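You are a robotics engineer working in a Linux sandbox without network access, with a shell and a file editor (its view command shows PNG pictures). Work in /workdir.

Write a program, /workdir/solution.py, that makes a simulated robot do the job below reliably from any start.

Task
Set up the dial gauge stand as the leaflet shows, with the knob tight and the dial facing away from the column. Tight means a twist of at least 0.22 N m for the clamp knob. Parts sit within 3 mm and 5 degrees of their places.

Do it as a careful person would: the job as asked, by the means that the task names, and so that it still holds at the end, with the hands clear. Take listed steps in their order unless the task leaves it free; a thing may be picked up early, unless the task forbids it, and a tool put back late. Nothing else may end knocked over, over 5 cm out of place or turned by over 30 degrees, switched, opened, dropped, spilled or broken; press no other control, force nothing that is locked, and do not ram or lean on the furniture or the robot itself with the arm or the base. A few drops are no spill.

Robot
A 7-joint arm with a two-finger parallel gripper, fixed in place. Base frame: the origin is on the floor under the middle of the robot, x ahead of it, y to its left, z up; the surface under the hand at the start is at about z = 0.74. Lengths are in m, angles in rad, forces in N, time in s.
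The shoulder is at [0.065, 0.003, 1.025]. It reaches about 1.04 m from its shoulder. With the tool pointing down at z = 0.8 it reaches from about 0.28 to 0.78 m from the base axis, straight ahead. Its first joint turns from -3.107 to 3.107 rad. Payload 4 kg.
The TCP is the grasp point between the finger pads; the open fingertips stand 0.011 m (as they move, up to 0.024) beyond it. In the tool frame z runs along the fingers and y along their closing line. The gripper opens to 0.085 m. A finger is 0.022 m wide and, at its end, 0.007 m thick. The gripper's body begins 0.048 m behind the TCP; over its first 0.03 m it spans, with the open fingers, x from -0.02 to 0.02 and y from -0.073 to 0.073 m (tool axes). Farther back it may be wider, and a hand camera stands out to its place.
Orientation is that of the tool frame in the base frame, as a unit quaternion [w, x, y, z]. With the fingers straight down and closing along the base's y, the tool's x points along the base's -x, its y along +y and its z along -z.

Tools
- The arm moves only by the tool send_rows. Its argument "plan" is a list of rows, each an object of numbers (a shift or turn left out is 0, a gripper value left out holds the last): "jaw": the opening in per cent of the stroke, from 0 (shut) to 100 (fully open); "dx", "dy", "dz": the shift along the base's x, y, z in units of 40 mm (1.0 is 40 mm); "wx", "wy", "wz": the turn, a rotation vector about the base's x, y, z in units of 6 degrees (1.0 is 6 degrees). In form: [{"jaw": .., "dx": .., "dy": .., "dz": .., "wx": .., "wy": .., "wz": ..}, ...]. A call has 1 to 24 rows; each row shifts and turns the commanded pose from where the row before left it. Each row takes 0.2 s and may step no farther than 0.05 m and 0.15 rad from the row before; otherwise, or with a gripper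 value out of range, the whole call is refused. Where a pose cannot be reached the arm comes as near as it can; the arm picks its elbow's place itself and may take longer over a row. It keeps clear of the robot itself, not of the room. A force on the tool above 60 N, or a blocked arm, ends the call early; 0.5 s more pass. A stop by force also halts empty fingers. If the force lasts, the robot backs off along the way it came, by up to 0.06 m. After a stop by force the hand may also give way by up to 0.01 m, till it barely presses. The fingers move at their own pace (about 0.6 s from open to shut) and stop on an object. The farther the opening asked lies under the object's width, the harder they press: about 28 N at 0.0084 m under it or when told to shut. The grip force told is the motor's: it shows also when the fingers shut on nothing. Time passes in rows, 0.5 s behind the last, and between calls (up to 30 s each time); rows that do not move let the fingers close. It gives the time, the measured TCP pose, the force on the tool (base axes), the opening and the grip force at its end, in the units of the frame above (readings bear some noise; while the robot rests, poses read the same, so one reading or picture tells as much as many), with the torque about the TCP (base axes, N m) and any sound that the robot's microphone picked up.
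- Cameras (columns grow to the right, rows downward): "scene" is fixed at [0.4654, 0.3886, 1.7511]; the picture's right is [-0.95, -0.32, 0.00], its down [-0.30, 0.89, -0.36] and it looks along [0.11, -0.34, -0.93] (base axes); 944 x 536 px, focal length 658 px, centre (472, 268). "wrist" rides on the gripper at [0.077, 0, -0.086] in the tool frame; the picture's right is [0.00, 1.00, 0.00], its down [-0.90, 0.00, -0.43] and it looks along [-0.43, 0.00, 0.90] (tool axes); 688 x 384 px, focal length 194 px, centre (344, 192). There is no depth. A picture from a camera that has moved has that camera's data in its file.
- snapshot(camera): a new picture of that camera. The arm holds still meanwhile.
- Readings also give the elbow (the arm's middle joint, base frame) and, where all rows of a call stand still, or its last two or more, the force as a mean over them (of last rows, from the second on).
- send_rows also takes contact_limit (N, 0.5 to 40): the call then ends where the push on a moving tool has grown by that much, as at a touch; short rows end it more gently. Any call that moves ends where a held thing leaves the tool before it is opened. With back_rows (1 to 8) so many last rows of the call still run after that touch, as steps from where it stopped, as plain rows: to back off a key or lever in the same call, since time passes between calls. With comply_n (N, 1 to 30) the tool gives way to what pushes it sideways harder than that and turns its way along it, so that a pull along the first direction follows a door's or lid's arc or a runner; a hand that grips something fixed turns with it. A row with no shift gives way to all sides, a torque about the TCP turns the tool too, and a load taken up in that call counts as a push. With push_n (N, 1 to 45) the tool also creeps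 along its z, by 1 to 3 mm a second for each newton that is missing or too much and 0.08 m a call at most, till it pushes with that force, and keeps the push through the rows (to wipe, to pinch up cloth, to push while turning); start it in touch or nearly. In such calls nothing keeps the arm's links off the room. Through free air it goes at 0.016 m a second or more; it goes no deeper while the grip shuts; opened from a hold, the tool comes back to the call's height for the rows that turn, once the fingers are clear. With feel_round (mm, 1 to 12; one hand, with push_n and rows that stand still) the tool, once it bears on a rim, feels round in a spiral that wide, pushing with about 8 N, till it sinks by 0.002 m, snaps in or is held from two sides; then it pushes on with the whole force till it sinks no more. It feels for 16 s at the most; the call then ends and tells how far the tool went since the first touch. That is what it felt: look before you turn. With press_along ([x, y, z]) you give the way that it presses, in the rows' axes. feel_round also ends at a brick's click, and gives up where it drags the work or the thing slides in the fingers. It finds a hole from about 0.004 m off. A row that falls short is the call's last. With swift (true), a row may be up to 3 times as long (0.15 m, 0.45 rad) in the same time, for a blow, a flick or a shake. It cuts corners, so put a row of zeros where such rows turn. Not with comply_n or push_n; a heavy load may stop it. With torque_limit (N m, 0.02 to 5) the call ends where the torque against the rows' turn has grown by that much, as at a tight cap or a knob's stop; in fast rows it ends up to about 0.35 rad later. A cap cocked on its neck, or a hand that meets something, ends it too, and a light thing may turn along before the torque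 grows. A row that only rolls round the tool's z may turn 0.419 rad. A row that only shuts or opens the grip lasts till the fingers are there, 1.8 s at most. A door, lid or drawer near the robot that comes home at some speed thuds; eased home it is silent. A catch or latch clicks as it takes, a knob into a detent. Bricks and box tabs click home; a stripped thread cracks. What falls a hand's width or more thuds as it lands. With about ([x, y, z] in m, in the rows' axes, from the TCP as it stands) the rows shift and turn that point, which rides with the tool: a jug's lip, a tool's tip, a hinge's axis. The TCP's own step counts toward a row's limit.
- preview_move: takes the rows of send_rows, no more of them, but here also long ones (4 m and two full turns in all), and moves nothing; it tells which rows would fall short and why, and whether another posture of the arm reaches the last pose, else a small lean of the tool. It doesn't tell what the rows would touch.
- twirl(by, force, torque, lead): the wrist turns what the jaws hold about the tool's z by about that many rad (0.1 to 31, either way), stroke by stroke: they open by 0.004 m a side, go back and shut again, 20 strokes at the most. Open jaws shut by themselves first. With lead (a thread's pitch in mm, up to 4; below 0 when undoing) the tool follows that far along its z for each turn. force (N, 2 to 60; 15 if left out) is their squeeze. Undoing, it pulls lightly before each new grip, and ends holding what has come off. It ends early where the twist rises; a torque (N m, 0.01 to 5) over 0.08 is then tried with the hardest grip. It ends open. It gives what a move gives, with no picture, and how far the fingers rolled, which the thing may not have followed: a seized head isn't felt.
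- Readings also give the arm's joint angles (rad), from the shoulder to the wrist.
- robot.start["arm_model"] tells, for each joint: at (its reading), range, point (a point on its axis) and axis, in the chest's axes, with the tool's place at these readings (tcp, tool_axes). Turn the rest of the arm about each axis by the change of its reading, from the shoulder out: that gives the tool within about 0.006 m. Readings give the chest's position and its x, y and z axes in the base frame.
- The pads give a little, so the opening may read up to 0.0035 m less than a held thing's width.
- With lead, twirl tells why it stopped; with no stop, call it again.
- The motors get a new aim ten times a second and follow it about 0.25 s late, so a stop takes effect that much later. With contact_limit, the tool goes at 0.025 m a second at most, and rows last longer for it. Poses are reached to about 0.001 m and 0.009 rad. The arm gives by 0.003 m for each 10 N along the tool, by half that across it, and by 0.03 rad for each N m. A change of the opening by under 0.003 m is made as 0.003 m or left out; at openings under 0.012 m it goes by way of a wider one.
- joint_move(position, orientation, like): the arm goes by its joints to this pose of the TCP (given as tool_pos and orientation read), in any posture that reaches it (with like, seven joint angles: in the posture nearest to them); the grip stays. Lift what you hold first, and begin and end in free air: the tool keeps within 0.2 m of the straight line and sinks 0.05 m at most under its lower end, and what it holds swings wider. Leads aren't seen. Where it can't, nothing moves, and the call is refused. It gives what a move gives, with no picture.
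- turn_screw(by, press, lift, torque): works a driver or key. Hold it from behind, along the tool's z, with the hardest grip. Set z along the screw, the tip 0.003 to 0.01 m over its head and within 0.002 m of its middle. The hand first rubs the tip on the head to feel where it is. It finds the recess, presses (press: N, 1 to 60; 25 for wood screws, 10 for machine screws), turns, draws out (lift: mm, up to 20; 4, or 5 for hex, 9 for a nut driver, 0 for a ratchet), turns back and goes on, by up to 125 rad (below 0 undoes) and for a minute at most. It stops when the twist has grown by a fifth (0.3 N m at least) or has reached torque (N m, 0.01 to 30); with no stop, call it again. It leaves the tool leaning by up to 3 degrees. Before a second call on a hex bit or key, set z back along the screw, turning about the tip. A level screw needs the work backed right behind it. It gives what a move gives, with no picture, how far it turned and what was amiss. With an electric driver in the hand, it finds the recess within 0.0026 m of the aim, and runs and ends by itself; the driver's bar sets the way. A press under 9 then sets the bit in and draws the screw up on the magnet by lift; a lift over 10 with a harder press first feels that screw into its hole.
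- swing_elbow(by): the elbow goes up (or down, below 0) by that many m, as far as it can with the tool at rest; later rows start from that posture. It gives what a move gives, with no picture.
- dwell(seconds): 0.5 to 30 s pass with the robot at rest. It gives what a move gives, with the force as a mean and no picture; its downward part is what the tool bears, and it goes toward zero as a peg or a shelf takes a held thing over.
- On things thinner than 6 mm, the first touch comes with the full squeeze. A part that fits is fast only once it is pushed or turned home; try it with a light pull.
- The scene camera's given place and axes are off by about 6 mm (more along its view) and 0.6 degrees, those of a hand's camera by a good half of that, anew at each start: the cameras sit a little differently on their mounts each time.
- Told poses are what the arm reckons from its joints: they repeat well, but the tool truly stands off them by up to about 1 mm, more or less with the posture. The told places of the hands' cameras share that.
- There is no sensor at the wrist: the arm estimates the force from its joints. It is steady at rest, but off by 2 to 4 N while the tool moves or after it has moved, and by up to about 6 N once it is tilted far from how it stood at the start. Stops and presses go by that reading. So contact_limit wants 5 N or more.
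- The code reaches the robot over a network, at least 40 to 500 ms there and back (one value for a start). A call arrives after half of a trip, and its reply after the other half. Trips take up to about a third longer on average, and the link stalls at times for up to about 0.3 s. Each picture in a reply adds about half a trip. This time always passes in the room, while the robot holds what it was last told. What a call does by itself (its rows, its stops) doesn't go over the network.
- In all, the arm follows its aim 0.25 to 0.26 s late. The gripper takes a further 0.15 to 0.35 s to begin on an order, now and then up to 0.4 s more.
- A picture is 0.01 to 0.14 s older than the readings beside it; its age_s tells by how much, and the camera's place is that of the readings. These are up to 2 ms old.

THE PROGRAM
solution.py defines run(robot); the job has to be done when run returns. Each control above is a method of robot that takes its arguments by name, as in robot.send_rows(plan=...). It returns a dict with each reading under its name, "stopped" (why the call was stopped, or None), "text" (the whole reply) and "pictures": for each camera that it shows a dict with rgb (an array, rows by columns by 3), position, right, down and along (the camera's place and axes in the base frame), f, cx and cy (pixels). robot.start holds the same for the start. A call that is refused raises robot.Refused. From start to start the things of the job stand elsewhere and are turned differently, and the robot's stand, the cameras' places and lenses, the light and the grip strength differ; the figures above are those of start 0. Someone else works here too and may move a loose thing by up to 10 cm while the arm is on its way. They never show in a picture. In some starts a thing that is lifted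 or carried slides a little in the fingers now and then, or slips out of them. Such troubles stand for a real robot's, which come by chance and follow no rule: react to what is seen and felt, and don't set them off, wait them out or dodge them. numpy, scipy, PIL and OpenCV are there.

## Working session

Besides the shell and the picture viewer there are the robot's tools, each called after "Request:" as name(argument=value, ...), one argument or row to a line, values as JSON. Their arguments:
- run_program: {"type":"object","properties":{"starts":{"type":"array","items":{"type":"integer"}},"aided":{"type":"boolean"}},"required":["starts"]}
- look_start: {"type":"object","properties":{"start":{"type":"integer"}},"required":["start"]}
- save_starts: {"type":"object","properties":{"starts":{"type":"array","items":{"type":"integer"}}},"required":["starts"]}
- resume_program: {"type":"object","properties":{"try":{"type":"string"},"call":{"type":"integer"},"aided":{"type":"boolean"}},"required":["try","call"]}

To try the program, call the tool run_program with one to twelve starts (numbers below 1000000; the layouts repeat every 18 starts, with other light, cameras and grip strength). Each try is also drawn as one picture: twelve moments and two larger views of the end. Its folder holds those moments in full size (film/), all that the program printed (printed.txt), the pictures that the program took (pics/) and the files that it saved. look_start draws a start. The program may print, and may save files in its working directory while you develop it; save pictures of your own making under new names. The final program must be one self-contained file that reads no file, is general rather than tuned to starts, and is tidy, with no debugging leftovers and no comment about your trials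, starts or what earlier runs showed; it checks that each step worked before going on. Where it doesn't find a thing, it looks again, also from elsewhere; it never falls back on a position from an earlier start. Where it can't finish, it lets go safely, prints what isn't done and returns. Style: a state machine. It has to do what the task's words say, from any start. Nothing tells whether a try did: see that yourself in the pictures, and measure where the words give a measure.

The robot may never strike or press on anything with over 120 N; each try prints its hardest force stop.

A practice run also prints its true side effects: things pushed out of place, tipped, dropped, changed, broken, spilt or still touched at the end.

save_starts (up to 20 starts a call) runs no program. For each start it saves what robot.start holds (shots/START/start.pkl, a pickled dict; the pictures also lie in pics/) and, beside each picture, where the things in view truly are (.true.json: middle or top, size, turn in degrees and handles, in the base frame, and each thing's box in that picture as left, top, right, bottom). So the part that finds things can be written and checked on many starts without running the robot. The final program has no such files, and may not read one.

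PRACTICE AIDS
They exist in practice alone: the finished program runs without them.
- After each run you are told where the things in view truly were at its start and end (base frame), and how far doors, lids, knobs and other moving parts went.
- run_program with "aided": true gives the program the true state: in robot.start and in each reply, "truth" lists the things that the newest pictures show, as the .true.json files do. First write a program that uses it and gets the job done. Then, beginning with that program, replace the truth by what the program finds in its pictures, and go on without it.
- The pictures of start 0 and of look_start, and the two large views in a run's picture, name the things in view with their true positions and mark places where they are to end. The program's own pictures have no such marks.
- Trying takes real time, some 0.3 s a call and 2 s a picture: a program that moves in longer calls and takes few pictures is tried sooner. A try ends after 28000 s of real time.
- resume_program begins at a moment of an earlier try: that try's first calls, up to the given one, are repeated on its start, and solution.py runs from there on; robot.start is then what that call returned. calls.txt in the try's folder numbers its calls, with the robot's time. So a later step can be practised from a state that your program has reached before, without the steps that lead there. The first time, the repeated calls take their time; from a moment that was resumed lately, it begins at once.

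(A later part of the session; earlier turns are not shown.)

```bash
cd /workdir && sed -n 1,300p src/f_job.py
```

```text
# ---------------------------------------------------------------------------- the job

State = Enum("State", "SURVEY CALIBRATE CHOOSE SEARCH INSPECT VERIFY APPROACH PUSH GRASP CARRY PARK ALIGN SEAT "
                      "TIGHTEN RELEASE CHECK RECOVER FINISH GIVE_UP END")
MOST_VISITS = {State.SURVEY: 3, State.SEARCH: 3, State.RECOVER: 8, State.INSPECT: 24}   # for each part; else 16
NEAR_LOOKS = [(0.47, 0.62, 0.3), (0.47, 0, 0.3), (0.47, -0.55, 0.3), (0.6, 0, 0.7)]     # distance, bearing, lean
FAR_LOOKS = [(0.70, -0.36, 0.3), (0.68, 0.03, 0.3), (0.70, 0.42, 0.3)]
SIDES = [(1.5, 0), (-1.5, 0), (0, 0.1), (0.7, 0.6), (-0.7, 0.6), (2.5, 0), (-2.5, 0), (0, 0.6), (0, 1)]   # yaw, lean
FRONTS = [(2.6, -0.5), (-2.6, -0.5), (0, 1.2), (0, 0.8), (0, 0.5)]                      # the same, to see the front
NOOKS = [(BASE, (-0.02, 0, 0.06)), (REST, (0, 0, 0.04)), (LEAFLET, (-0.04, 0.13, 0.04)), (LEAFLET, (-0.04, -0.13, 0.04))]
WORK_AREA = np.array([0.65, 0.05, 0]), 0.6                                              # middle, radius
LOOSE = [BUSH, REST, BRACKET, GAUGE, KNOB, SLEEVE, ANVIL, CYLINDER]                     # the plainest last
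PLAY = {CYLINDER: [0.002, 0.002, 0, 0, 0, 0], BRACKET: [0, 0, 0.002, 0, 0.02, 0.01],    # how a part may be off its seat,
        GAUGE: [0.002, 0.002, 0.002, 0, 0, 0.06]}                                       # where not just in height
BUSH_IN_REST = 0.042
WIDE_OPEN = 0.085
TWIST = 0.35                # N m, half as much again as a tight knob needs
THREAD_PITCH = 1.25         # mm


class Setback(Exception):
    """A step did not work; resume is the state to go on from, once the hand is empty."""

    def __init__(self, text, resume=State.INSPECT):
        super().__init__(text)
        self.resume = resume


class Job:
    """The state machine. Each state is the method of its name and returns the next state."""

    def __init__(self, robot):
        self.arm = Arm(robot)
        self.bench = Bench(self.arm)
        self.places = self.bench.places
        self.views = []             # the latest views of the whole bench
        self.part = None            # the part whose turn it is
        self.spot = None            # where to look for it
        self.spots = []             # where to look next if it is not there
        self.fall = None            # where it was missed from the fingers
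        self.plan = None            # how it is taken, and where to
        self.offset = None          # that goal in the frame of its seat, None for a goal on the bench
        self.held = None            # its pose in the tool frame, while the fingers hold it
        self.outline = None         # its edges as they looked when it was taken
        self.doubtful = False       # whether it did not look as expected from just before it
        self.tight = False
        self.setback = None         # the last setback
        self.resume = None          # the state to go on from when a part has been put back

    def run(self):
        state, visits = State.SURVEY, Counter()
        while state is not State.END:
            visits[state, self.part] += 1
            if visits[state, self.part] > MOST_VISITS.get(state, 16):
                state = State.GIVE_UP
            note("STATE", state.name, self.part and self.part.name)
            try:
                state = getattr(self, state.name.lower())()
            except (Setback, self.arm.robot.Refused) as trouble:
                note("SETBACK", trouble)
                self.setback = trouble if isinstance(trouble, Setback) else Setback(str(trouble), State.SURVEY)
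                state = State.END if state is State.GIVE_UP else State.RECOVER

    # -- moving

    def travel(self, goal):
        """Go to goal, clear of everything known; tell whether there is a way."""
        arm, skin = self.arm, hand_skin(self.arm.opening)
        if self.held:
            skin = np.vstack([skin, self.held(self.part.skin)])
        route = self.bench.route(goal, skin, self.part if self.held else None)
        if not route:
            return False
        out, into = route
        if ((norm(out.p - arm.aim.p) > 0.005 and not arm.move(out)) or not arm.swing(into)
                or (norm(goal.p - into.p) > 0.005 and not arm.move(goal, contact_limit=10))):
            raise Setback("the arm was stopped on its way")
        return True

    def holds_part(self):
        return abs(self.arm.opening - self.plan.grip.width) < 0.005 and self.arm.reading["finger_force"] > 5

    def check_hold(self):
        if not self.holds_part():
            raise Setback("it is not in the fingers")

    def goal(self):
        return self.bench.seat(self.part) * self.offset if self.offset else self.plan.goal

    # -- looking

    def look_from(self, poses):
        skin = hand_skin(self.arm.opening)
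        return [self.arm.look() for pose in poses if self.bench.is_free(pose, skin) and self.travel(pose)]

    def look_around(self, looks):
        return self.look_from(Pose(turn(bearing * Z) @ [distance, 0, self.bench.level + 0.23], hand_axes(bearing, lean))
                              for distance, bearing, lean in looks)

    def stands_for(self, point, sides):
        """Poses from which to look at the point: one for each side that has room, unhindered ones first."""
        poses, skin, solids = [], hand_skin(self.arm.opening), self.bench.solids(self.part)
        for yaw, lean in sides:
            axes = hand_axes(np.arctan2(point[1], point[0]) + yaw, lean)
            tools = [Pose(point - distance * axes[:, 2], axes) for distance in (0.1, 0.13, 0.17, 0.22)]
            poses += [tool for tool in tools if self.bench.is_free(tool, skin)][:1]
        return sorted(poses, key=lambda tool: any(solid.hides(tool(CAMERA_ON_TOOL), point) for solid in solids))

    def on_seat(self, part, views):
        """How well the views show the part on or near its seat, and its pose there."""
        seat = self.goal() if part is GAUGE and self.offset else self.bench.seat(part)
        others, frame = self.bench.solids(part), Pose(seat(part.holds[0]))
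        shifts, heights = span(0 if part.entry else 0.004, 0.001), np.arange(0, min(part.entry, 0.025) + 1e-6, 0.001)
        yaw = {GAUGE: 1.6, BRACKET: 0.1}.get(part, 0)
        views = closest_views(views, seat.p, 2)
        pose = best_match(views, part, seat, grid(shifts, shifts, heights, [0], [0], span(yaw, 0.04)), frame, others)
        pose, share = fit(views, part, pose, PLAY.get(part, [0, 0, 0.002, 0, 0, 0]), frame, others,
                          reaches=(4, 3, 2, 1.5, 1, 1) if part is GAUGE else (3, 2, 1.5, 1.5))
        if part.entry:                      # its guide centres it
            pose = pose.shifted((frame.p - pose(part.holds[0])) * FLAT)
        note("on seat", part.name, share, (pose.p - seat.p) * 1000, np.degrees(turn_vector(pose.R @ seat.R.T)))
        return share, pose

    def sighting(self, thing, views, centre, radius):
        """The likeliest pose of the thing around centre, after its merit.

        The part whose turn it is may have fallen, so it is sought in every way and on every top.
        """
        if not views:
            return 0.0, None
        bench, fallen = self.bench, thing is self.part
        grounds = [(bench.solids(thing), bench.patch(centre, radius))]
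        for host in (BASE, REST):
            if fallen and host in self.places and norm((self.places[host].p - centre)[:2]) < radius + 0.1:
                top, *others = host.placed(self.places[host])
                grounds.append((others + bench.solids(thing, host), top))
        ways = list(itertools.product(thing.restings if fallen else thing.restings[:1], grounds))
        if thing is BUSH:
            ways.append((Pose(), (bench.solids(BUSH, REST), bench.patch(centre, radius, BUSH_IN_REST, "white"))))
        sightings = [Pattern(thing, resting).search(views, *ground) for resting, ground in ways]
        if fallen:
            sightings.append(self.on_seat(thing, views))
        note("sight", thing.name, *best_of(sightings), [each[0] for each in sightings])
        return best_of(sightings)

    def find(self, thing, views, centre, radius, least):
        """Look for the thing around centre and enter its place; tell whether it was found."""
        merit, pose = self.sighting(thing, views, centre, radius)
        if merit > least:
            draw("find", closest_views(views, pose.p, 1)[0], [(thing, pose)])
            self.places[thing] = pose
        return merit > least

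    def find_others(self, views, centre, radius):
        """Enter the places of the other things around centre that are new or have moved."""
        for thing in LOOSE:
            pose = self.places.get(thing)
            if thing is self.part or thing in self.bench.seated():
                continue
            if not pose:
                near_bush = thing is REST and BUSH in self.places
                self.find(thing, views, *((self.places[BUSH].p, 0.05) if near_bush else (centre, radius)), 0.25)
            elif norm((pose.p - centre)[:2]) < radius:
                seen, share = follow(views, thing, pose, self.bench.solids(thing))
                if share > 0.55:
                    self.places[thing] = seen
                else:
                    self.find(thing, views, centre, radius, 0.55)

    def follow_stand(self, view):
        """Keep up with the base, which stands loose, and with the bracket, which has some play on it."""
        bench, old = self.bench, self.places[BASE]
        others = bench.solids(self.part, *bench.seated())
        others += self.part.placed(view.tool * self.held if self.held else self.places[self.part])
        new, share = fit([view], bench.stand(), old, [0.002, 0.002, 0, 0, 0, 0.02], blockers=others)
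        note("stand", share, (new.p - old.p) * 1000, np.degrees(turn_vector(new.R @ old.R.T)[2]))
        if share < 0.3:
            raise Setback("the base is not where it was", State.SURVEY)
        step = np.r_[new.p - old.p, turn_vector(new.R @ old.R.T)]
        pushed = norm(step[:3]) > 0.002 and share > 0.5 and tilt(view.tool, -1) < 0.9
        bench.move_stand(old.nudged(step * (1 if pushed else 0.4), Pose(old.p)))
        if self.tight and self.part is BUSH:
            seat = bench.seat(BRACKET)
            self.places[BRACKET], share = fit([view], BRACKET, seat, [0, 0.0003, 0, 0, 0, 0.01], Pose(seat.p, seat.R),
                                              others + bench.solids(BRACKET, BUSH), reaches=(3, 2, 1.5))
            note("bracket", share, (self.places[BRACKET].p - seat.p) * 1000, np.degrees(turn_vector(self.places[BRACKET].R @ seat.R.T)[2]))

    def follow_held(self, view):
        """Keep up with the held part, which may slide, tip or roll between the pads."""
        part, pose = self.part, view.tool * self.held
        hold = min(part.holds, key=lambda each: norm(self.held(each)))
        closing, axis = view.tool.R[:, 1], pose.R[:, 2]
        axes = np.array([np.cross(closing, axis), closing, axis]).T
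        tip, roll = 0.2 * bool(part.period), 0.3 * (part is GAUGE)
        shifts, seen = span(0.009, 0.001), pose
        for steps in (grid(shifts, [0], shifts, [0], span(tip, 0.05), [0]),
                      grid([0], [0], [0], [0], span(tip / 2, 0.02), span(roll, 0.015))):
            seen = best_match([view], self.outline, seen, steps, Pose(seen(hold), axes))
        frame = Pose(seen(hold), axes)
        seen, share = fit([view], self.outline, seen, [0.002, 0.0005, 0.002, 0, 0.15 * tip, 0.1 * roll], frame,
                          reaches=(3, 2, 1.5, 1.5))
        unmoved = agreement(view, self.outline, pose)
        slide = norm(seen(part.skin) - pose(part.skin)).max()
        note("held", share, unmoved, slide * 1000, (seen(hold) - pose(hold)) * 1000, np.degrees(turn_vector(seen.R @ pose.R.T)))
        if slide > 0.0015 and share > max(0.45, unmoved + (0.03 if roll else 0.1)):
            self.held = view.tool.inverse() * seen
        elif unmoved < 0.3:
            raise Setback("it has shifted in the fingers")

    # -- the states

    def survey(self):
        """Look over the whole bench and find the base."""
        bench = self.bench
        self.arm.grip(WIDE_OPEN)
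        self.views = self.look_around(NEAR_LOOKS)
        merit, base = Pattern(bench.stand(), Pose()).search(self.views, [], bench.patch(*WORK_AREA))
        note("base", merit, base)
        if merit > 0.2:
            bench.move_stand(base)
            self.note_leaflet()
        self.views += self.look_around(FAR_LOOKS) if BASE in self.places else []
        if merit <= 0.2:
            raise Setback("the base is not in sight", State.SURVEY)
        return State.CALIBRATE

    def note_leaflet(self):
        leaflet = find_leaflet(self.views, self.bench.level, self.places[BASE].p)
        if leaflet:
            self.places[LEAFLET] = leaflet

    def calibrate(self):
        """Learn how the camera sits on its mount from the base, seen from several sides; find the parts."""
        bench, stand = self.bench, self.bench.stand()
        middle = self.places[BASE]((stand.skin[:, 2].max() - 0.04) * Z)
        axes = [hand_axes(*way) for way in ((1.5, 0.5), (1.5, 0), (0, 0), (0, 0.5), (-1.5, 0), (-1.5, 0.5))]
        views = self.look_from(Pose(middle - 0.09 * each[:, 2], each) for each in axes)
        self.views += views
        base, _ = fit(self.views, stand, self.places[BASE], [0.01, 0.01, 0.01, 0, 0, 0.05],
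                      reaches=(12, 10, 8, 6, 4, 3), mount_spread=[0.004] * 3 + [0.008] * 3)
        turns = [fit(views or self.views, stand, base * Pose(R=turn(quarter * np.pi / 2 * Z)),
                     [0.001, 0.001, 0, 0, 0, 0.01], reaches=(3, 2)) for quarter in range(4)]
        base, share = fit(self.views, stand, max(turns, key=lambda entry: entry[1])[0],
                          [0.003, 0.003, 0.003, 0, 0, 0.02], mount_spread=[0.002] * 3 + [0.006] * 3)
        note("calibrated", share, base, self.arm.mount * 1000, [each[1] for each in turns])
        if share < 0.3:
            raise Setback("the base does not look as it should", State.SURVEY)
        bench.move_stand(base)
        bench.level = base.p[2]
        self.note_leaflet()
        missing = self.part and not self.find(self.part, self.views, *WORK_AREA, 0.25)
        self.find_others(self.views, *WORK_AREA)
        return State.SEARCH if missing else State.CHOOSE

    def left_to_do(self):
        return [part for part in PARTS if part not in self.bench.seated() or (part is KNOB and not self.tight)]

    def choose(self):
        """Take the next part in the leaflet's order."""
        if not self.left_to_do():
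            return State.FINISH
        if self.fall is not None and CYLINDER in self.bench.seated():
            if min(norm((each - self.places[CYLINDER].p)[:2]) for each in (self.fall, self.spot)) < 0.12:
                return State.VERIFY
        self.part, self.fall = self.left_to_do()[0], None
        return State.APPROACH if self.part in self.places else State.SEARCH

    def search(self):
        """Look for the part all over the bench, and list the spots that deserve a closer look."""
        self.bench.lose(self.part)
        self.arm.grip(WIDE_OPEN)
        self.views = self.look_around(NEAR_LOOKS + FAR_LOOKS)
        merit, pose = self.sighting(self.part, self.views, *WORK_AREA)
        self.spots = [pose(self.part.middle)] if merit > 0.25 else []
        self.spots += [self.places[thing](point) for thing, point in NOOKS if thing in self.places]
        self.spot = self.spots.pop(0)
        return State.INSPECT

    def inspect(self):
        """Look closely at the spot where the part may be, from more sides as long as doubt remains."""
        bench, part = self.bench, self.part
        self.arm.grip(WIDE_OPEN)
        stands, views = self.stands_for(self.spot, SIDES), []
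        for count, least in ((2, 0.6), (4, 0.55), (6, 0.35))[2 * self.doubtful:]:
            views += self.look_from(stands[len(views):count])
            merit, pose = self.sighting(part, views, self.spot, 0.17)
            if merit < (0.75 if self.doubtful else 0.55) and len(views) > 3:
                other, askew = search_askew(views, part, bench.solids(part), bench.level, self.spot, 0.15)
                if other > merit:
                    merit, pose = other, pose if pose and part.lies_alike(pose, askew) else askew
            if merit > least:
                last, self.spot = self.spot, pose(part.middle)
                if norm((self.spot - last)[:2]) > (0.1 if merit > 0.7 else 0.05):
                    return State.INSPECT
                if part is GAUGE and shows_other_side(closest_views(views, self.spot, 1)[0], pose):
                    pose = pose * GAUGE.restings[1]
                draw("find", closest_views(views, pose.p, 1)[0], [(part, pose)])
                self.places[part], self.spots = pose, []
                self.find_others(views, self.spot, 0.12)
                return State.CHOOSE
```

```bash
cd /workdir && sed -n 300,560p src/f_job.py; cat src/z_dev.py
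```

```text
                return State.CHOOSE
        if not self.spots:
            return State.SEARCH
        self.spot = self.spots.pop(0)
        return State.INSPECT

    def verify(self):
        """After a fall near the stand, go and see whether the cylinder, which nothing holds, is still in place."""
        self.part, self.fall = CYLINDER, None
        self.spot = self.places[CYLINDER](CYLINDER.middle)
        if not any(self.travel(pose) for pose in self.stands_for(self.spot, FRONTS)):
            raise Setback("there is no clear way to it")
        return State.CHECK

    def approach(self):
        """Plan the grip, go before it and make sure that the part still lies there."""
        bench, part, pose = self.bench, self.part, self.places[self.part]
        self.spot = pose(part.middle)
        fitting = bench.plan_fitting(part, pose)
        self.plan = fitting or bench.plan_parking(part, pose, bench.free_spot(part, pose, self.views))
        if not self.plan:
            return State.PUSH
        self.offset = fitting and bench.seat(part).inverse() * fitting.goal
        pose = self.places[part] = self.plan.pose
        note("plan", "fit" if fitting else "park", self.plan.cost, pose * self.plan.grip, self.plan.goal * self.plan.grip)
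        self.arm.grip(self.plan.grip.width + GAP)
        if not self.travel(bench.hover(part, pose, self.plan.grip)):
            raise Setback("there is no clear way to it")
        view = self.arm.look()
        seen, share = follow([view], part, pose, bench.solids(part))
        moved = norm(seen(part.skin) - pose(part.skin)).max()
        if part is GAUGE and not bench.in_guide(part, seen):        # its round body looks the same at any turn
            share = min(share, agreement(view, STEM, seen, bench.solids(part) + part.placed(seen)[:2]))
        draw("hover", view, [(part, seen)])
        note("hover", share, moved * 1000, (seen.p - pose.p) * 1000, np.degrees(turn_vector(seen.R @ pose.R.T)[2]))
        if share < 0.42:                    # unless a long second look has just borne it out
            self.doubtful = not self.doubtful
            return State.INSPECT if self.doubtful else State.GRASP
        self.doubtful = False
        if part is GAUGE and shows_other_side(view, seen):
            self.places[part] = seen * GAUGE.restings[1]
            return State.APPROACH
        self.places[part] = seen
        return State.GRASP if moved < 0.005 else State.APPROACH

    def push(self):
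        """Push a part that the fingers cannot take where it lies out into the open."""
        arm, push = self.arm, self.bench.plan_push(self.part, self.places[self.part])
        if not push:
            raise Setback("there is no way to take it")
        tool, stroke = push
        note("push", tool, stroke * 1000)
        arm.grip(0)
        if not self.travel(tool):
            raise Setback("there is no clear way to it")
        arm.shift(stroke, step=0.003, contact_limit=10)
        self.spot = self.spot + (arm.aim.p - tool.p)
        arm.move(tool, step=0.008)
        self.look_around(NEAR_LOOKS[1:2])
        return State.INSPECT

    def grasp(self):
        """Take the part, see how it sits in the fingers and lift it."""
        arm, part, pose = self.arm, self.part, self.places[self.part]
        hover = self.bench.hover(part, pose, self.plan.grip)
        arm.move(hover)
        if not arm.move(pose * self.plan.grip, step=0.003, contact_limit=8):
            arm.move(hover, step=0.008)
            raise Setback("the fingers met something")
        arm.grip(0)
        self.held = self.plan.grip.inverse()
        self.check_hold()
        view, others, guided = arm.look(), self.bench.solids(part), self.bench.in_guide(part, pose)
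        pose, share = fit([view], part, pose, [0.002, 0.002, 0, 0, 0, 0 if guided else 0.05 * part.shows_yaw(pose)],
                          blockers=others)
        draw("grasp", view, [(part, pose)])
        note("grasped", share, arm.opening, ((arm.tool.inverse() * pose).p - self.held.p) * 1000, np.degrees(turn_vector(pose.R @ (arm.tool * self.held).R.T)))
        self.places[part], self.held = pose, arm.tool.inverse() * pose
        self.outline = Outline(view, part, pose, others) if share > 0.4 else part
        if self.offset and guided:
            if part.period:
                arm.move(arm.aim.turned(turn_vector(self.goal().R @ pose.R.T) * Z, pose(part.holds[0])), step=0.002)
            return State.SEAT
        arm.shift(self.bench.way_off(part, pose, 0.025), step=0.008)
        self.check_hold()
        return State.CARRY

    def carry(self):
        off = self.bench.way_off(self.part, self.goal(), self.part.entry + 0.016 if self.offset else 0.02)
        if not self.travel(self.arm.eased(self.goal().shifted(off) * self.held.inverse())):
            raise Setback("there is no clear way with it")
        self.check_hold()
        return State.ALIGN if self.offset else State.PARK

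    def park(self):
        """Set the part down."""
        self.arm.shift(-0.028 * Z, step=0.0012, contact_limit=6)
        self.places[self.part] = self.goal()
        return State.RELEASE

    def align(self):
        """Bring the part straight above its seat."""
        arm, part = self.arm, self.part
        for _ in range(3):
            view = arm.look()
            self.follow_held(view)
            self.follow_stand(view)
            draw("align", view, [(part, view.tool * self.held), (self.bench.stand(), self.places[BASE])])
            now, goal = arm.aim * self.held, self.goal()
            note("align", (now.p - goal.p) * 1000, np.degrees(turn_vector(now.R @ goal.R.T)))
            spin = turn_vector(goal.R @ now.R.T) if part.period else np.cross(now.R[:, 2], Z)
            tool = arm.aim.turned(spin, now.p).shifted(goal.p + (part.entry + 0.007 if part.entry else 0.004) * Z - now.p)
            far = norm((tool.p - arm.aim.p)[:2]) > 0.002
            arm.move(tool, step=0.003, contact_limit=8)
            self.check_hold()
            if not far:
                break
        return State.SEAT

    def seat(self):
        """Lower the part till it is home: lightly, then firmly, then feeling round for its guide."""
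        arm, part = self.arm, self.part
        home = self.goal().p[2] + (part.entry - 0.0005) * (part is KNOB)

        def left():
            return (arm.tool * self.held).p[2] - home

        def lower(to, **options):
            arm.move(arm.tool.shifted((to - left()) * Z), **options)

        beyond = 0.004 if self.offset.p[2] < 0.001 else 0
        arm.shift(-(left() + beyond) * Z, step=0.0012, contact_limit=7)
        for feel in (0, 3, 6):
            self.check_hold()
            note("seating", left() * 1000, arm.force, arm.reading["moment"])
            if left() < (0.005 if feel or not part.entry else 0.002):
                break
            if part is GAUGE and (feel or left() > part.entry - 0.005):
                break                       # a push from the side would turn it in the fingers
            if feel and part.entry:
                arm.do("send_rows", plan=[{"dz": 0}] * 6, push_n=12, feel_round=feel, press_along=[0, 0, -1])
                arm.aim = arm.tool
            lower(-1.5 * beyond, step=0.001, contact_limit=16)
        self.check_hold()
        note("seated", left() * 1000, arm.force)
        if left() > 0.006:
            raise Setback("it does not go home")
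        self.places[part] = self.goal()
        return State.TIGHTEN if part is KNOB else State.RELEASE

    def tighten(self):
        """Screw the knob down till it resists the twist twice running, the second time at once."""
        arm, resisted = self.arm, False
        for _ in range(5):
            arm.do("twirl", by=18, force=20, torque=TWIST, lead=THREAD_PITCH)
            resists = "torque asked for" in (arm.reading["stopped"] or "")
            note("twirl", arm.reading["fingers rolled"], arm.reading["stopped"])
            self.tight = resisted and resists and arm.reading["fingers rolled"] < 1.5
            if self.tight or (arm.reading["stopped"] and not resists):
                break
            resisted = resists
        arm.aim = arm.tool
        return State.RELEASE

    def release(self):
        """Let go and draw the fingers back."""
        arm, part = self.arm, self.part
        arm.grip(self.plan.grip.width + GAP)
        pose, grip, self.held = arm.tool * self.held, Grip(self.held.inverse(), self.plan.grip.width), None
        self.spot = pose(part.middle)
        arm.move(self.bench.hover(part, pose, grip), step=0.008)
        resume, self.resume = self.resume, None
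        if resume or not self.offset:
            return resume or State.INSPECT
        return State.FINISH if part is GAUGE else State.CHECK

    def check(self):
        """See whether the part sits in its place."""
        part, view = self.part, self.arm.look()
        self.follow_stand(view)
        share, pose = self.on_seat(part, [view])
        draw("check", view, [(part, pose), (BASE, self.places[BASE])])
        self.places[part] = pose
        if share < (0.45 if part in self.bench.seated() else 0.7):
            return State.INSPECT
        if part.entry and part in self.bench.seated():
            self.places[part] = self.bench.seat(part)
        return State.CHOOSE

    def recover(self):
        """After a setback: put a held part back where it came from, or note where it fell."""
        arm, part = self.arm, self.part
        arm.aim = arm.tool
        if self.held and self.holds_part():
            if self.bench.in_guide(part, self.plan.pose):
                return State.RELEASE
            low = (arm.tool * self.held).p[2] - self.bench.seat(part).p[2]
            arm.shift(np.clip(part.entry + 0.016 - low, 0.005, 0.09) * Z, step=0.004, contact_limit=15)
            self.offset, self.resume = None, State.SURVEY
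            self.plan = self.plan._replace(goal=self.plan.pose)
            return State.CARRY
        if self.held:
            self.fall = self.spot = np.r_[(arm.tool * self.held)(part.middle)[:2], self.bench.level + 0.045]
            self.bench.lose(part)
            self.held = self.resume = None
            arm.grip(self.plan.grip.width + GAP)
            arm.shift(-0.02 * arm.tool.R[:, 2], step=0.008)
        return self.setback.resume if self.spot is not None and part else State.SURVEY

    def finish(self):
        """Draw the hand clear and see from there, at a slant, whether the gauge is home and faces the right way."""
        self.spot = self.places[GAUGE](GAUGE.middle)
        if not any(self.travel(pose) for pose in self.stands_for(self.spot + 0.02 * Z, FRONTS)):
            raise Setback("there is no clear way back")
        view = self.arm.look()
        share, pose = self.on_seat(GAUGE, [view])
        draw("finish", view, [(GAUGE, pose), (BASE, self.places[BASE])])
        self.places[GAUGE] = pose * GAUGE.restings[1] if shows_other_side(view, pose) else pose
        if share < 0.35 or self.left_to_do():
            return State.INSPECT if share < 0.35 else State.CHOOSE
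        print("The stand is set up.")
        return State.END

    def give_up(self):
        """Say what is not done, set down what is held and draw the hand clear."""
        arm = self.arm
        print(f"Not done: {', '.join(part.name for part in self.left_to_do()) or 'the last look'}."
              f" Last trouble: {self.setback or 'it was not found in place'}.")
        arm.aim = arm.tool
        if self.held and self.holds_part():
            arm.shift((self.bench.level - (arm.tool * self.held)(self.part.skin)[:, 2].min() - 0.005) * Z,
                      step=0.002, contact_limit=6)
            arm.grip(self.plan.grip.width + GAP)
            arm.shift(-0.04 * arm.tool.R[:, 2], step=0.008)
        self.held = None
        self.look_around(NEAR_LOOKS[1:2])
        return State.END


def run(robot):
    Job(robot).run()


# ---- development only
import json, os, pickle, time, traceback
np.set_printoptions(precision=2, suppress=True, linewidth=200)
REPLAY = None
EXP = None
JOB = []
_init = Job.__init__
def _init2(s, r): JOB.append(s); _init(s, r)
Job.__init__ = _init2
OUT = "."
_calls = []
def _fmt(a):
    if isinstance(a, Pose):
        return "P[%.4f %.4f %.4f|x %s z %s]" % (*a.p, a.R[:, 0].round(2), a.R[:, 2].round(2))
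    if isinstance(a, (float, np.floating)): return "%.4g" % a
    if isinstance(a, (list, tuple)): return "[" + " ".join(map(_fmt, a)) + "]"
    return str(a)
def note(*a):
    with open(OUT + "/log.txt", "a") as f: f.write("%d " % len(_calls) + " ".join(map(_fmt, a)) + "\n")
def draw(name, v, items, k=3, pad=25):
    os.makedirs(OUT + "/ov", exist_ok=True)
    P = [pose(v.seen_edges(t, pose, [s for u, q in items if u is not t for s in u.placed(q)], 3 * norm(pose.p - v.camera.p) / v.focal)[0]) for t, pose in items]
    uv = v.pixels(np.vstack(P + [items[0][1].p[None]]))
    a = np.clip(uv.min(0) - pad, 0, v.size - 20).astype(int); b = np.clip(uv.max(0) + pad, a + 10, v.size).astype(int)
    im = cv2.resize(np.clip(v.image, 0, 255).astype(np.uint8)[a[1]:b[1], a[0]:b[0], ::-1], None, fx=k, fy=k, interpolation=cv2.INTER_CUBIC)
    for q in (uv - a + .5) * k - .5:
        x, y = np.rint(q).astype(int)
        if 0 <= y < im.shape[0] - 1 and 0 <= x < im.shape[1] - 1: im[y:y + 2, x:x + 2] = (0, 0, 255)
    cv2.imwrite(OUT + "/ov/%03d_%s.jpg" % (len(_calls), name), im)
def _slim(r):
    r = dict(r)
    if "pictures" in r: r["pictures"] = {k: {**p, "rgb": cv2.imencode(".png", np.asarray(p["rgb"]))[1]} for k, p in r["pictures"].items()}
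    return r
def _fat(r):
    r = dict(r)
    if "pictures" in r: r["pictures"] = {k: {**p, "rgb": cv2.imdecode(p["rgb"], 1)} for k, p in r["pictures"].items()}
    return r
class Done(BaseException): pass
class Recorder:
    def __init__(self, robot, replay):
        self.robot, self.old = robot, []
        self.Refused = robot.Refused if robot else type("Refused", (Exception,), {})
        if replay:
            start, calls = pickle.load(open(replay[0] + "/rec.pkl", "rb"))
            self.start, self.old = _fat(start), calls[:replay[1]]
        else: self.start = robot.start
    def __getattr__(self, name):
        def call(**k):
            n = len(_calls)
            if n < len(self.old):
                if self.old[n][0] != name: note("MISMATCH", name, self.old[n][0]); raise Done()
                r = self.old[n][2]; _calls.append(self.old[n]); r = _fat(r) if isinstance(r, dict) else self.Refused(r)
            else:
                if not self.robot: raise Done()
                if EXP and not self.__dict__.get("in_exp"):
                    self.in_exp = True; EXP(JOB[0]); raise Done()
                try: r = getattr(self.robot, name)(**k); _calls.append((name, k, _slim(r)))
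                except self.Refused as e: r = e; _calls.append((name, k, str(e)))
            if isinstance(r, Exception): note("  REFUSED", name, str(r)); raise r
            if name != "snapshot":
                rows = k.get("plan") or []
                s = np.array([sum(w.get(a, 0) for w in rows) for a in ("dx", "dy", "dz")]) * 40
                note("  .", name, "%dx%s" % (len(rows), s.round(1)) if rows else "", {a: b for a, b in k.items() if a not in ("plan", "position", "orientation", "like")} or "",
                     r.get("tool_pos"), "F", r.get("force"), "w", r.get("width"), r.get("finger_force"), "t", r.get("clock"), r.get("stopped") or "")
            return r
        return call
DROP = {}
_dropped, _rng, _carry = set(), [], Job.carry
def _carry2(job):
    arm = job.arm
    if not _rng: _rng.append(np.random.default_rng(int(np.asarray(arm.robot.start["pictures"]["wrist"]["rgb"]).sum())))
    key = job.part.name.split()[-1]
    if key in _dropped or not job.offset: return _carry(job)
    _dropped.add(key)
    if _rng[0].random() >= DROP.get(key, 0): return _carry(job)
    swing = arm.swing
    def part_way(goal):
        j0 = np.array(arm.reading["joint angles"]); s = _rng[0].uniform(0.1, 1)
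        swing(arm.tool_at(j0 + s * (arm.joints_for(goal) - j0))); pose = arm.tool * job.held
        arm.grip(job.plan.grip.width + 0.008); arm.do("dwell", seconds=1)
        note("DROPPED", key, s, pose, [(t["centre"], t["yaw"], t["tilt"], t["foot_top_z"]) for t in arm.reading.get("truth", []) if t["name"] == job.part.name])
        return False
    arm.swing = part_way
    try: return _carry(job)
    finally: del arm.swing
Job.carry = _carry2
_run = run
def run(robot):
    rec = Recorder(robot, REPLAY); t = time.process_time()
    try: _run(rec)
    except Done: pass
    except Exception: note(traceback.format_exc()); print(traceback.format_exc()[-600:])
    note("cpu", time.process_time() - t)
    if robot: pickle.dump((_slim(rec.start), _calls), open(OUT + "/rec.pkl", "wb"))
```

```bash
cd /workdir && cat lg.sh; ls runs | tail -14; grep -n -E "DROPPED|SETBACK|sight|askew|STATE (PUSH|GIVE|RECOVER)" runs/025_start79/log.txt | cut -c1-220 | tail -60
```

```text
#!/bin/bash
# lg.sh RUN [from to]: the notes of a run, without moves
d=$(ls -d /workdir/runs/$1* | head -1)
if [ -n "$2" ]; then awk -v a=$2 -v b=$3 '$1>=a && $1<=b' $d/log.txt | sed "s/; the commanded.*//; s/the force on the tool changed by as much as was asked/CONTACT/; s/'contact_limit'/cl/" | cut -c1-${4:-170}
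else grep -v "^[0-9]*   \. \|STATE" $d/log.txt | sed 's/P\[\([^|]*\)|[^]]*\][^]]*\]\]/P[\1]/g' | cut -c1-150; fi
024_start74
024_start75
024_start76
024_start77
025_start38
025_start40
025_start41
025_start46
025_start52
025_start78
025_start79
025_start80
025_start81
025_start83
495:298   askew 2.066 0.7931 1.021 P[0.7694 0.1715 0.7623|x [ 0.16 -0.96 -0.21] z [0.8  0.   0.61]]
496:298   askew 2.067 0.7942 1.03 P[0.7694 0.1715 0.7623|x [ 0.16 -0.96 -0.21] z [0.8  0.   0.61]]
497:298   askew 2.066 0.7929 1.021 P[0.7694 0.1715 0.7623|x [ 0.16 -0.96 -0.21] z [0.8  0.   0.61]]
498:298   askew 2.067 0.7943 1.024 P[0.7694 0.1715 0.7623|x [ 0.16 -0.96 -0.21] z [0.79 0.   0.61]]
499:298   askew 2.065 0.7883 1.017 P[0.7694 0.1715 0.7623|x [ 0.16 -0.96 -0.21] z [0.8  0.   0.61]]
503:298 STATE PUSH dial gauge
504:298 SETBACK there is no way to take it
505:298 STATE RECOVER dial gauge
512:304 sight dial gauge 0.4415 P[0.7727 0.1717 0.7590|x [ 0.24 -0.97  0.  ] z [-0. -0. -1.]] [0.408 0.2124 0.2975 0.4415 0.2406 0.3579 0.1268]
519:311 sight dial gauge 0.488 P[0.7813 0.1735 0.7590|x [ 0.11 -0.99  0.  ] z [-0. -0. -1.]] [0.4682 0.2414 0 0.488 0.2095 0.1236 0.1966]
520:311   askew 2.218 0.7669 0.8252 P[0.7694 0.1715 0.7619|x [ 0.16 -0.97 -0.21] z [ 0.8  -0.    0.61]]
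521:311   askew 2.221 0.7729 0.8476 P[0.7694 0.1715 0.7619|x [ 0.16 -0.97 -0.21] z [ 0.8  -0.    0.61]]
522:311   askew 2.219 0.7713 0.851 P[0.7694 0.1715 0.7620|x [ 0.16 -0.97 -0.21] z [ 0.8  -0.    0.61]]
523:311   askew 2.22 0.7669 0.8194 P[0.7694 0.1715 0.7619|x [ 0.16 -0.97 -0.21] z [ 0.8  -0.    0.61]]
524:311   askew 2.219 0.7727 0.8194 P[0.7694 0.1715 0.7620|x [ 0.16 -0.96 -0.21] z [ 0.8  -0.    0.61]]
525:311   askew 2.22 0.7672 0.8183 P[0.7694 0.1715 0.7619|x [ 0.16 -0.97 -0.21] z [ 0.8  -0.    0.61]]
526:311   askew 2.218 0.7666 0.8078 P[0.7694 0.1715 0.7619|x [ 0.16 -0.97 -0.21] z [ 0.8  -0.    0.61]]
527:311   askew 2.218 0.7676 0.8078 P[0.7694 0.1715 0.7619|x [ 0.16 -0.96 -0.21] z [ 0.8  -0.    0.61]]
531:311 STATE PUSH dial gauge
532:311 SETBACK there is no way to take it
533:311 STATE RECOVER dial gauge
539:316 sight dial gauge 0.4938 P[0.7737 0.1719 0.7393|x [ 0.18 -0.98  0.  ] z [0. 0. 1.]] [0.4938 0.2113 0.2828 0.3675 0.27 0.2527 0.1724]
546:323 sight dial gauge 0.4909 P[0.7740 0.1718 0.7393|x [ 0.21 -0.98  0.  ] z [0. 0. 1.]] [0.4909 0.2467 0.1507 0.4806 0.173 0.1314 0.2022]
547:323   askew 2.118 0.79 1.053 P[0.7695 0.1714 0.7622|x [ 0.16 -0.96 -0.22] z [ 0.8  -0.    0.61]]
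548:323   askew 2.117 0.7841 1.04 P[0.7695 0.1714 0.7622|x [ 0.16 -0.96 -0.21] z [0.8  0.   0.61]]
549:323   askew 2.117 0.7853 1.057 P[0.7695 0.1714 0.7622|x [ 0.16 -0.96 -0.21] z [0.8  0.   0.61]]
550:323   askew 2.117 0.7888 1.062 P[0.7695 0.1714 0.7623|x [ 0.16 -0.96 -0.21] z [0.8  0.   0.61]]
551:323   askew 2.119 0.7888 1.057 P[0.7695 0.1714 0.7623|x [ 0.16 -0.96 -0.22] z [ 0.8  -0.    0.61]]
552:323   askew 2.116 0.7829 1.043 P[0.7695 0.1714 0.7622|x [ 0.16 -0.96 -0.22] z [0.8  0.   0.61]]
553:323   askew 2.117 0.787 1.005 P[0.7695 0.1714 0.7622|x [ 0.16 -0.96 -0.22] z [ 0.8  -0.    0.61]]
554:323   askew 2.119 0.79 1.061 P[0.7695 0.1714 0.7623|x [ 0.16 -0.96 -0.21] z [0.8  0.   0.61]]
558:323 STATE PUSH dial gauge
559:323 SETBACK there is no way to take it
560:323 STATE RECOVER dial gauge
566:328 sight dial gauge 0.4952 P[0.7734 0.1722 0.7393|x [ 0.18 -0.98  0.  ] z [0. 0. 1.]] [0.4952 0.2154 0.2517 0.4606 0.243 0.316 0.09438]
573:335 sight dial gauge 0.4734 P[0.7803 0.1733 0.7590|x [ 0.13 -0.99  0.  ] z [-0. -0. -1.]] [0.4651 0.2601 0 0.4734 0.184 0.1557 0.2055]
574:335   askew 2.159 0.7776 1.033 P[0.7694 0.1715 0.7624|x [ 0.17 -0.96 -0.22] z [ 0.8 -0.   0.6]]
575:335   askew 2.163 0.7743 1.042 P[0.7694 0.1715 0.7624|x [ 0.17 -0.96 -0.22] z [ 0.8 -0.   0.6]]
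576:335   askew 2.162 0.7762 1.037 P[0.7694 0.1715 0.7624|x [ 0.17 -0.96 -0.22] z [0.8 0.  0.6]]
577:335   askew 2.163 0.7769 1.033 P[0.7694 0.1715 0.7624|x [ 0.17 -0.96 -0.22] z [0.8 0.  0.6]]
578:335   askew 2.153 0.777 1.024 P[0.7694 0.1715 0.7624|x [ 0.17 -0.96 -0.22] z [ 0.8 -0.   0.6]]
579:335   askew 2.163 0.7774 1.042 P[0.7694 0.1715 0.7624|x [ 0.17 -0.96 -0.22] z [0.8 0.  0.6]]
580:335   askew 2.162 0.775 1.041 P[0.7694 0.1715 0.7624|x [ 0.17 -0.96 -0.22] z [0.8 0.  0.6]]
581:335   askew 2.151 0.7753 1.03 P[0.7694 0.1715 0.7624|x [ 0.17 -0.96 -0.22] z [ 0.8 -0.   0.6]]
585:335 STATE PUSH dial gauge
586:335 SETBACK there is no way to take it
587:335 STATE RECOVER dial gauge
593:340 sight dial gauge 0.4092 P[0.7737 0.1715 0.7393|x [ 0.25 -0.97  0.  ] z [0. 0. 1.]] [0.4092 0.2386 0.2962 0.3781 0.2412 0.2119 0.135]
600:347 sight dial gauge 0.4643 P[0.7812 0.1734 0.7590|x [ 0.12 -0.99  0.  ] z [-0. -0. -1.]] [0.4591 0.2421 0 0.4643 0.2034 0.1499 0.1639]
601:347   askew 2.141 0.7852 1.116 P[0.7695 0.1715 0.7623|x [ 0.16 -0.96 -0.21] z [ 0.79 -0.    0.61]]
602:347   askew 2.141 0.784 1.118 P[0.7695 0.1715 0.7623|x [ 0.16 -0.96 -0.21] z [ 0.79 -0.    0.61]]
603:347   askew 2.143 0.7792 1.122 P[0.7695 0.1715 0.7623|x [ 0.16 -0.96 -0.21] z [ 0.79 -0.    0.61]]
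604:347   askew 2.154 0.7747 1.227 P[0.7695 0.1714 0.7624|x [ 0.15 -0.97 -0.2 ] z [0.79 0.   0.61]]
605:347   askew 2.156 0.7738 1.227 P[0.7695 0.1715 0.7624|x [ 0.15 -0.97 -0.2 ] z [ 0.79 -0.    0.61]]
606:347   askew 2.144 0.7815 1.123 P[0.7695 0.1715 0.7623|x [ 0.16 -0.96 -0.21] z [ 0.79 -0.    0.61]]
607:347   askew 2.152 0.7759 1.224 P[0.7695 0.1714 0.7624|x [ 0.15 -0.97 -0.2 ] z [0.79 0.   0.61]]
608:347   askew 2.14 0.7807 1.118 P[0.7695 0.1715 0.7623|x [ 0.16 -0.96 -0.21] z [ 0.8  -0.    0.61]]
612:347 STATE PUSH dial gauge
613:347 SETBACK there is no way to take it
614:347 STATE GIVE_UP dial gauge
```

```bash
cd /workdir && grep -n -E "DROPPED|SETBACK|sight|on seat|STATE (PUSH|GIVE|RECOVER|VERIFY)" runs/025_start38/log.txt | cut -c1-200 | tail -60; cat t_rec.py t_plan.py
```

```text
304:195 sight setting cylinder 0.634 P[0.6529 -0.0131 0.7938|x [1. 0. 0.] z [0. 0. 1.]] [0 0 0.2806 0 0 0.292 0.634]
341:216 on seat setting cylinder 0.5535 [ 2.01 -0.56  0.  ] [0. 0. 0.]
344:216 STATE PUSH flanged bush
345:216 SETBACK there is no way to take it
346:216 STATE RECOVER flanged bush
352:222 on seat flanged bush 0.0816 [0.   0.   0.78] [0. 0. 0.]
353:222 sight flanged bush 0.1631 P[0.6802 -0.0920 0.7398|x [1. 0. 0.] z [0. 0. 1.]] [0.1631 0 0 0 0 0 0.1594 0 0 0.1521 0.0816]
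357:227 on seat flanged bush 0.08126 [ 0.    0.   -0.41] [0. 0. 0.]
358:227 sight flanged bush 0.4806 P[0.6949 -0.0964 0.7398|x [1. 0. 0.] z [0. 0. 1.]] [0.4806 0 0 0.2486 0 0 0.2263 0 0 0.1992 0.08126]
371:233 on seat flanged bush 0.0429 [0.   0.   0.65] [0. 0. 0.]
372:233 sight flanged bush 0.5201 P[0.6952 -0.0962 0.7398|x [1. 0. 0.] z [0. 0. 1.]] [0.5201 0 0 0.2527 0 0 0.2102 0 0 0.1723 0.0429]
383:233 STATE PUSH flanged bush
384:233 SETBACK there is no way to take it
385:233 STATE RECOVER flanged bush
391:239 on seat flanged bush 0.08319 [0.   0.   0.06] [0. 0. 0.]
392:239 sight flanged bush 0.1459 P[0.6680 -0.1105 0.7467|x [ 0.19  0.06 -0.98] z [0.94 0.29 0.2 ]] [0 0 0 0.1459 0 0 0.08739 0 0 0.1328 0.08319]
396:244 on seat flanged bush 0.09266 [0.   0.   0.08] [0. 0. 0.]
397:244 sight flanged bush 0.4227 P[0.6949 -0.0962 0.7398|x [1. 0. 0.] z [0. 0. 1.]] [0.4227 0 0 0.3066 0 0 0.2603 0 0 0.3854 0.09266]
410:250 on seat flanged bush 0.06888 [0.   0.   0.15] [0. 0. 0.]
411:250 sight flanged bush 0.4628 P[0.6950 -0.0961 0.7398|x [1. 0. 0.] z [0. 0. 1.]] [0.4628 0 0 0.2506 0 0 0.2416 0 0 0.203 0.06888]
422:250 STATE PUSH flanged bush
423:250 SETBACK there is no way to take it
424:250 STATE RECOVER flanged bush
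430:256 on seat flanged bush 0.08575 [ 0.    0.   -0.31] [0. 0. 0.]
431:256 sight flanged bush 0.2052 P[0.6663 -0.1034 0.7467|x [ 0.19  0.03 -0.98] z [0.97 0.15 0.2 ]] [0.1427 0 0 0.2052 0 0 0.1496 0 0 0.1547 0.08575]
435:261 on seat flanged bush 0.08582 [ 0.    0.   -0.37] [0. 0. 0.]
436:261 sight flanged bush 0.4121 P[0.6949 -0.0961 0.7398|x [1. 0. 0.] z [0. 0. 1.]] [0.4121 0 0 0.2903 0 0 0.2404 0 0 0.2052 0.08582]
447:261 STATE PUSH flanged bush
448:261 SETBACK there is no way to take it
449:261 STATE RECOVER flanged bush
456:268 on seat flanged bush 0.07737 [ 0.    0.   -0.17] [0. 0. 0.]
457:268 sight flanged bush 0.1842 P[0.6801 -0.0915 0.7398|x [1. 0. 0.] z [0. 0. 1.]] [0.1842 0 0 0.1352 0 0 0.1586 0 0 0.1713 0.07737]
461:273 on seat flanged bush 0.07398 [ 0.    0.   -0.17] [0. 0. 0.]
462:273 sight flanged bush 0.4741 P[0.6948 -0.0962 0.7398|x [1. 0. 0.] z [0. 0. 1.]] [0.4741 0 0 0.3142 0 0 0.2742 0 0 0.2137 0.07398]
475:279 on seat flanged bush 0.08412 [ 0.    0.   -0.16] [0. 0. 0.]
476:279 sight flanged bush 0.4804 P[0.6950 -0.0962 0.7398|x [1. 0. 0.] z [0. 0. 1.]] [0.4804 0 0 0.2745 0 0 0.2929 0 0 0.1379 0.08412]
487:279 STATE PUSH flanged bush
488:279 SETBACK there is no way to take it
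489:279 STATE RECOVER flanged bush
494:284 on seat flanged bush 0.08844 [ 0.    0.   -0.24] [0. 0. 0.]
495:284 sight flanged bush 0.2022 P[0.6970 -0.0775 0.7818|x [1. 0. 0.] z [0. 0. 1.]] [0 0 0 0.1463 0 0 0.1161 0 0 0.2022 0.08844]
499:289 on seat flanged bush 0.08639 [ 0.    0.   -0.23] [0. 0. 0.]
500:289 sight flanged bush 0.7166 P[0.6949 -0.0961 0.7398|x [1. 0. 0.] z [0. 0. 1.]] [0.7166 0 0 0.3133 0 0 0.3349 0 0 0.2147 0.08639]
503:289 STATE PUSH flanged bush
504:289 SETBACK there is no way to take it
505:289 STATE RECOVER flanged bush
512:296 on seat flanged bush 0.09795 [ 0.    0.   -0.32] [0. 0. 0.]
513:296 sight flanged bush 0.3752 P[0.7007 -0.0767 0.7818|x [1. 0. 0.] z [0. 0. 1.]] [0 0 0 0.1102 0 0 0 0 0 0.3752 0.09795]
517:301 on seat flanged bush 0.08185 [ 0.    0.   -0.44] [0. 0. 0.]
518:301 sight flanged bush 0.7145 P[0.6947 -0.0961 0.7398|x [1. 0. 0.] z [0. 0. 1.]] [0.7145 0 0 0.3265 0 0 0.3231 0 0 0.358 0.08185]
521:301 STATE PUSH flanged bush
522:301 SETBACK there is no way to take it
523:301 STATE RECOVER flanged bush
530:308 on seat flanged bush 0.09844 [ 0.    0.   -0.02] [0. 0. 0.]
531:308 sight flanged bush 0.2172 P[0.6970 -0.0767 0.7818|x [1. 0. 0.] z [0. 0. 1.]] [0 0 0 0.1483 0 0 0.2078 0 0 0.2172 0.09844]
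535:313 on seat flanged bush 0.09378 [ 0.    0.   -0.09] [0. 0. 0.]
536:313 sight flanged bush 0.7094 P[0.6946 -0.0959 0.7398|x [1. 0. 0.] z [0. 0. 1.]] [0.7094 0 0 0.3297 0 0 0.3292 0 0 0.3701 0.09378]
539:313 STATE PUSH flanged bush
540:313 SETBACK there is no way to take it
541:313 STATE GIVE_UP flanged bush
from t_plan import *
def sample(b,part,rng,resting,reach=.85):
    p0=b.places[part](part.middle); p1=b.seat(part).p
    for _ in range(100):
        c=p0+rng.uniform(0,reach)*(p1-p0)*rng.choice([0,1,1])+rng.normal(0,.025,3); c[2]=b.level
        for host in (BASE,REST):
            top=host.placed(b.places[host])[0]
            if top.distance(np.r_[c[:2],top.pose.p[2]])<-.003: c[2]=top.pose.p[2]+top.half[2]
        pose=Pose(c,turn(rng.uniform(0,FULL)*Z))*resting; pose=pose.shifted((c-pose(part.middle))*FLAT)
        for k in range(12):
            f=lambda q: clearance(q(part.skin)+.001*Z,b.solids(part))
            if f(pose)>0: return pose
            pose=max((pose.shifted(.003*turn(a*Z)@X) for a in np.arange(8)*np.pi/4),key=f)
def chain(b,part,pose):
    steps=''
    for k in range(5):
        b.places[part]=pose
        p=b.plan_fitting(part,pose)
        if p and not (part is GAUGE and norm(turn_vector(p.goal.R@b.seat(part).R.T))>.01): return steps+'F'
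        if p: steps+='T'; pose=p.goal; continue
        p=b.plan_parking(part,pose,b.free_spot(part,pose,[V()]))
        if p: steps+='P%d'%np.degrees(tilt(p.goal)); pose=p.goal.shifted((b.level-p.goal(part.skin)[:,2].min())*Z); continue
        p=b.plan_push(part,pose)
        if p: steps+='S'; pose=pose.shifted(p[1]*(1-.008/norm(p[1]))); continue
        return steps+'-NONE'
    return steps+'-LONG'
if __name__=='__main__':
  rng=np.random.default_rng(int(sys.argv[1])); N=int(sys.argv[2])
  for part in PARTS:
    if sys.argv[3:] and part.name.split()[-1] not in sys.argv[3:]: continue
    for resting in part.restings:
        out=[]; t0=time.time()
        for k in range(N):
            s=rng.integers(18)
            class R: start=pickle.load(open(f'shots/{s}/start.pkl','rb'))
            b=Bench(Arm(R)); b.places.update(truth_places(s))
            if part not in b.places or REST not in b.places or BASE not in b.places: continue
            for q in PARTS[:PARTS.index(part)]: b.places[q]=b.seat(q)
            pose=sample(b,part,rng,resting); r=chain(b,part,pose)
            out.append(r+(' s%d %s'%(s,(pose(part.middle)-b.places[BASE].p).round(3)) if '-' in r else ''))
        print(part.name,'%.0f'%np.degrees(tilt(resting)),dict(Counter(out)),'%.1fs each'%((time.time()-t0)/N),flush=True)
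import sys,glob,pickle,json,time
exec(''.join(open(f).read() for f in sorted(glob.glob('/workdir/src/[a-z]_*.py'))))
def truth_places(s):
    T={}
    for f in glob.glob(f'shots/{s}/pics/*.true.json')+glob.glob(f'shots/{s}/*.true.json'):
        j=json.load(open(f)); j=j if isinstance(j,list) else j.get('things',j)
        for t in j: T.setdefault(t['name'],t)
    import os
    if os.path.exists(f'runs/008_start{s}/log.pkl'):
        for l in pickle.load(open(f'runs/008_start{s}/log.pkl','rb')):
            for t in l[3]: T.setdefault(t['name'],t)
    P={}
    for th in PARTS+[BASE,REST,LEAFLET]:
        t=T.get({BASE:'granite stand base',LEAFLET:'gauge stand leaflet'}.get(th,th.name))
        if not t: continue
        yaw=np.radians(t['yaw']+{BRACKET:90,GAUGE:-90,BASE:90,LEAFLET:90}.get(th,0)); 
        if th is LEAFLET: yaw=wrap(2*yaw)/2
        p=Pose([*t['centre'][:2],t['foot_top_z'][0]],turn(yaw*Z))
        P[th]=p*Pose([{BRACKET:.019,GAUGE:-.0215,LEAFLET:-.0965}.get(th,0),0,0])
    return P
class V:
    free=1
    def tone(s,n): return 1
    def pixels(s,p): return p
    def sample(s,i,p): return np.ones(p.shape[:-1]+(2,))
if __name__=='__main__':
  for s in map(int,sys.argv[1:]) if sys.argv[1:] else range(18):
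    class R: start=pickle.load(open(f'shots/{s}/start.pkl','rb'))
    b=Bench(Arm(R)); b.places.update(truth_places(s)); out=[]; t0=time.time()
    for part in PARTS:
        if part not in b.places: out.append('?'); b.places[part]=b.seat(part); continue
        pose=b.places[part]; p=b.plan_fitting(part,pose); tag=''
        if not p: p=b.plan_parking(part,pose,b.free_spot(part,pose,[V()])); tag='PARK'
        if not p: out.append(part.name[-5:]+' NONE')
        else:
            t=p.pose*p.grip; g=p.grip; 
            out.append('%s%s %.1f l%.0f j%.1f z%.0f'%(part.name[-3:],tag,p.cost,np.degrees(tilt(t,-1)),b.arm.joints_for(t)[6],1000*g(fingertip(g.width)*Z)[2])+(' y%.0f'%np.degrees(np.arctan2(g.R[0,1],-g.R[1,1])) if part.period else ''))
        b.places[part]=b.seat(part)
    print(s,'|'.join(out),'%.0fs'%(time.time()-t0))
```

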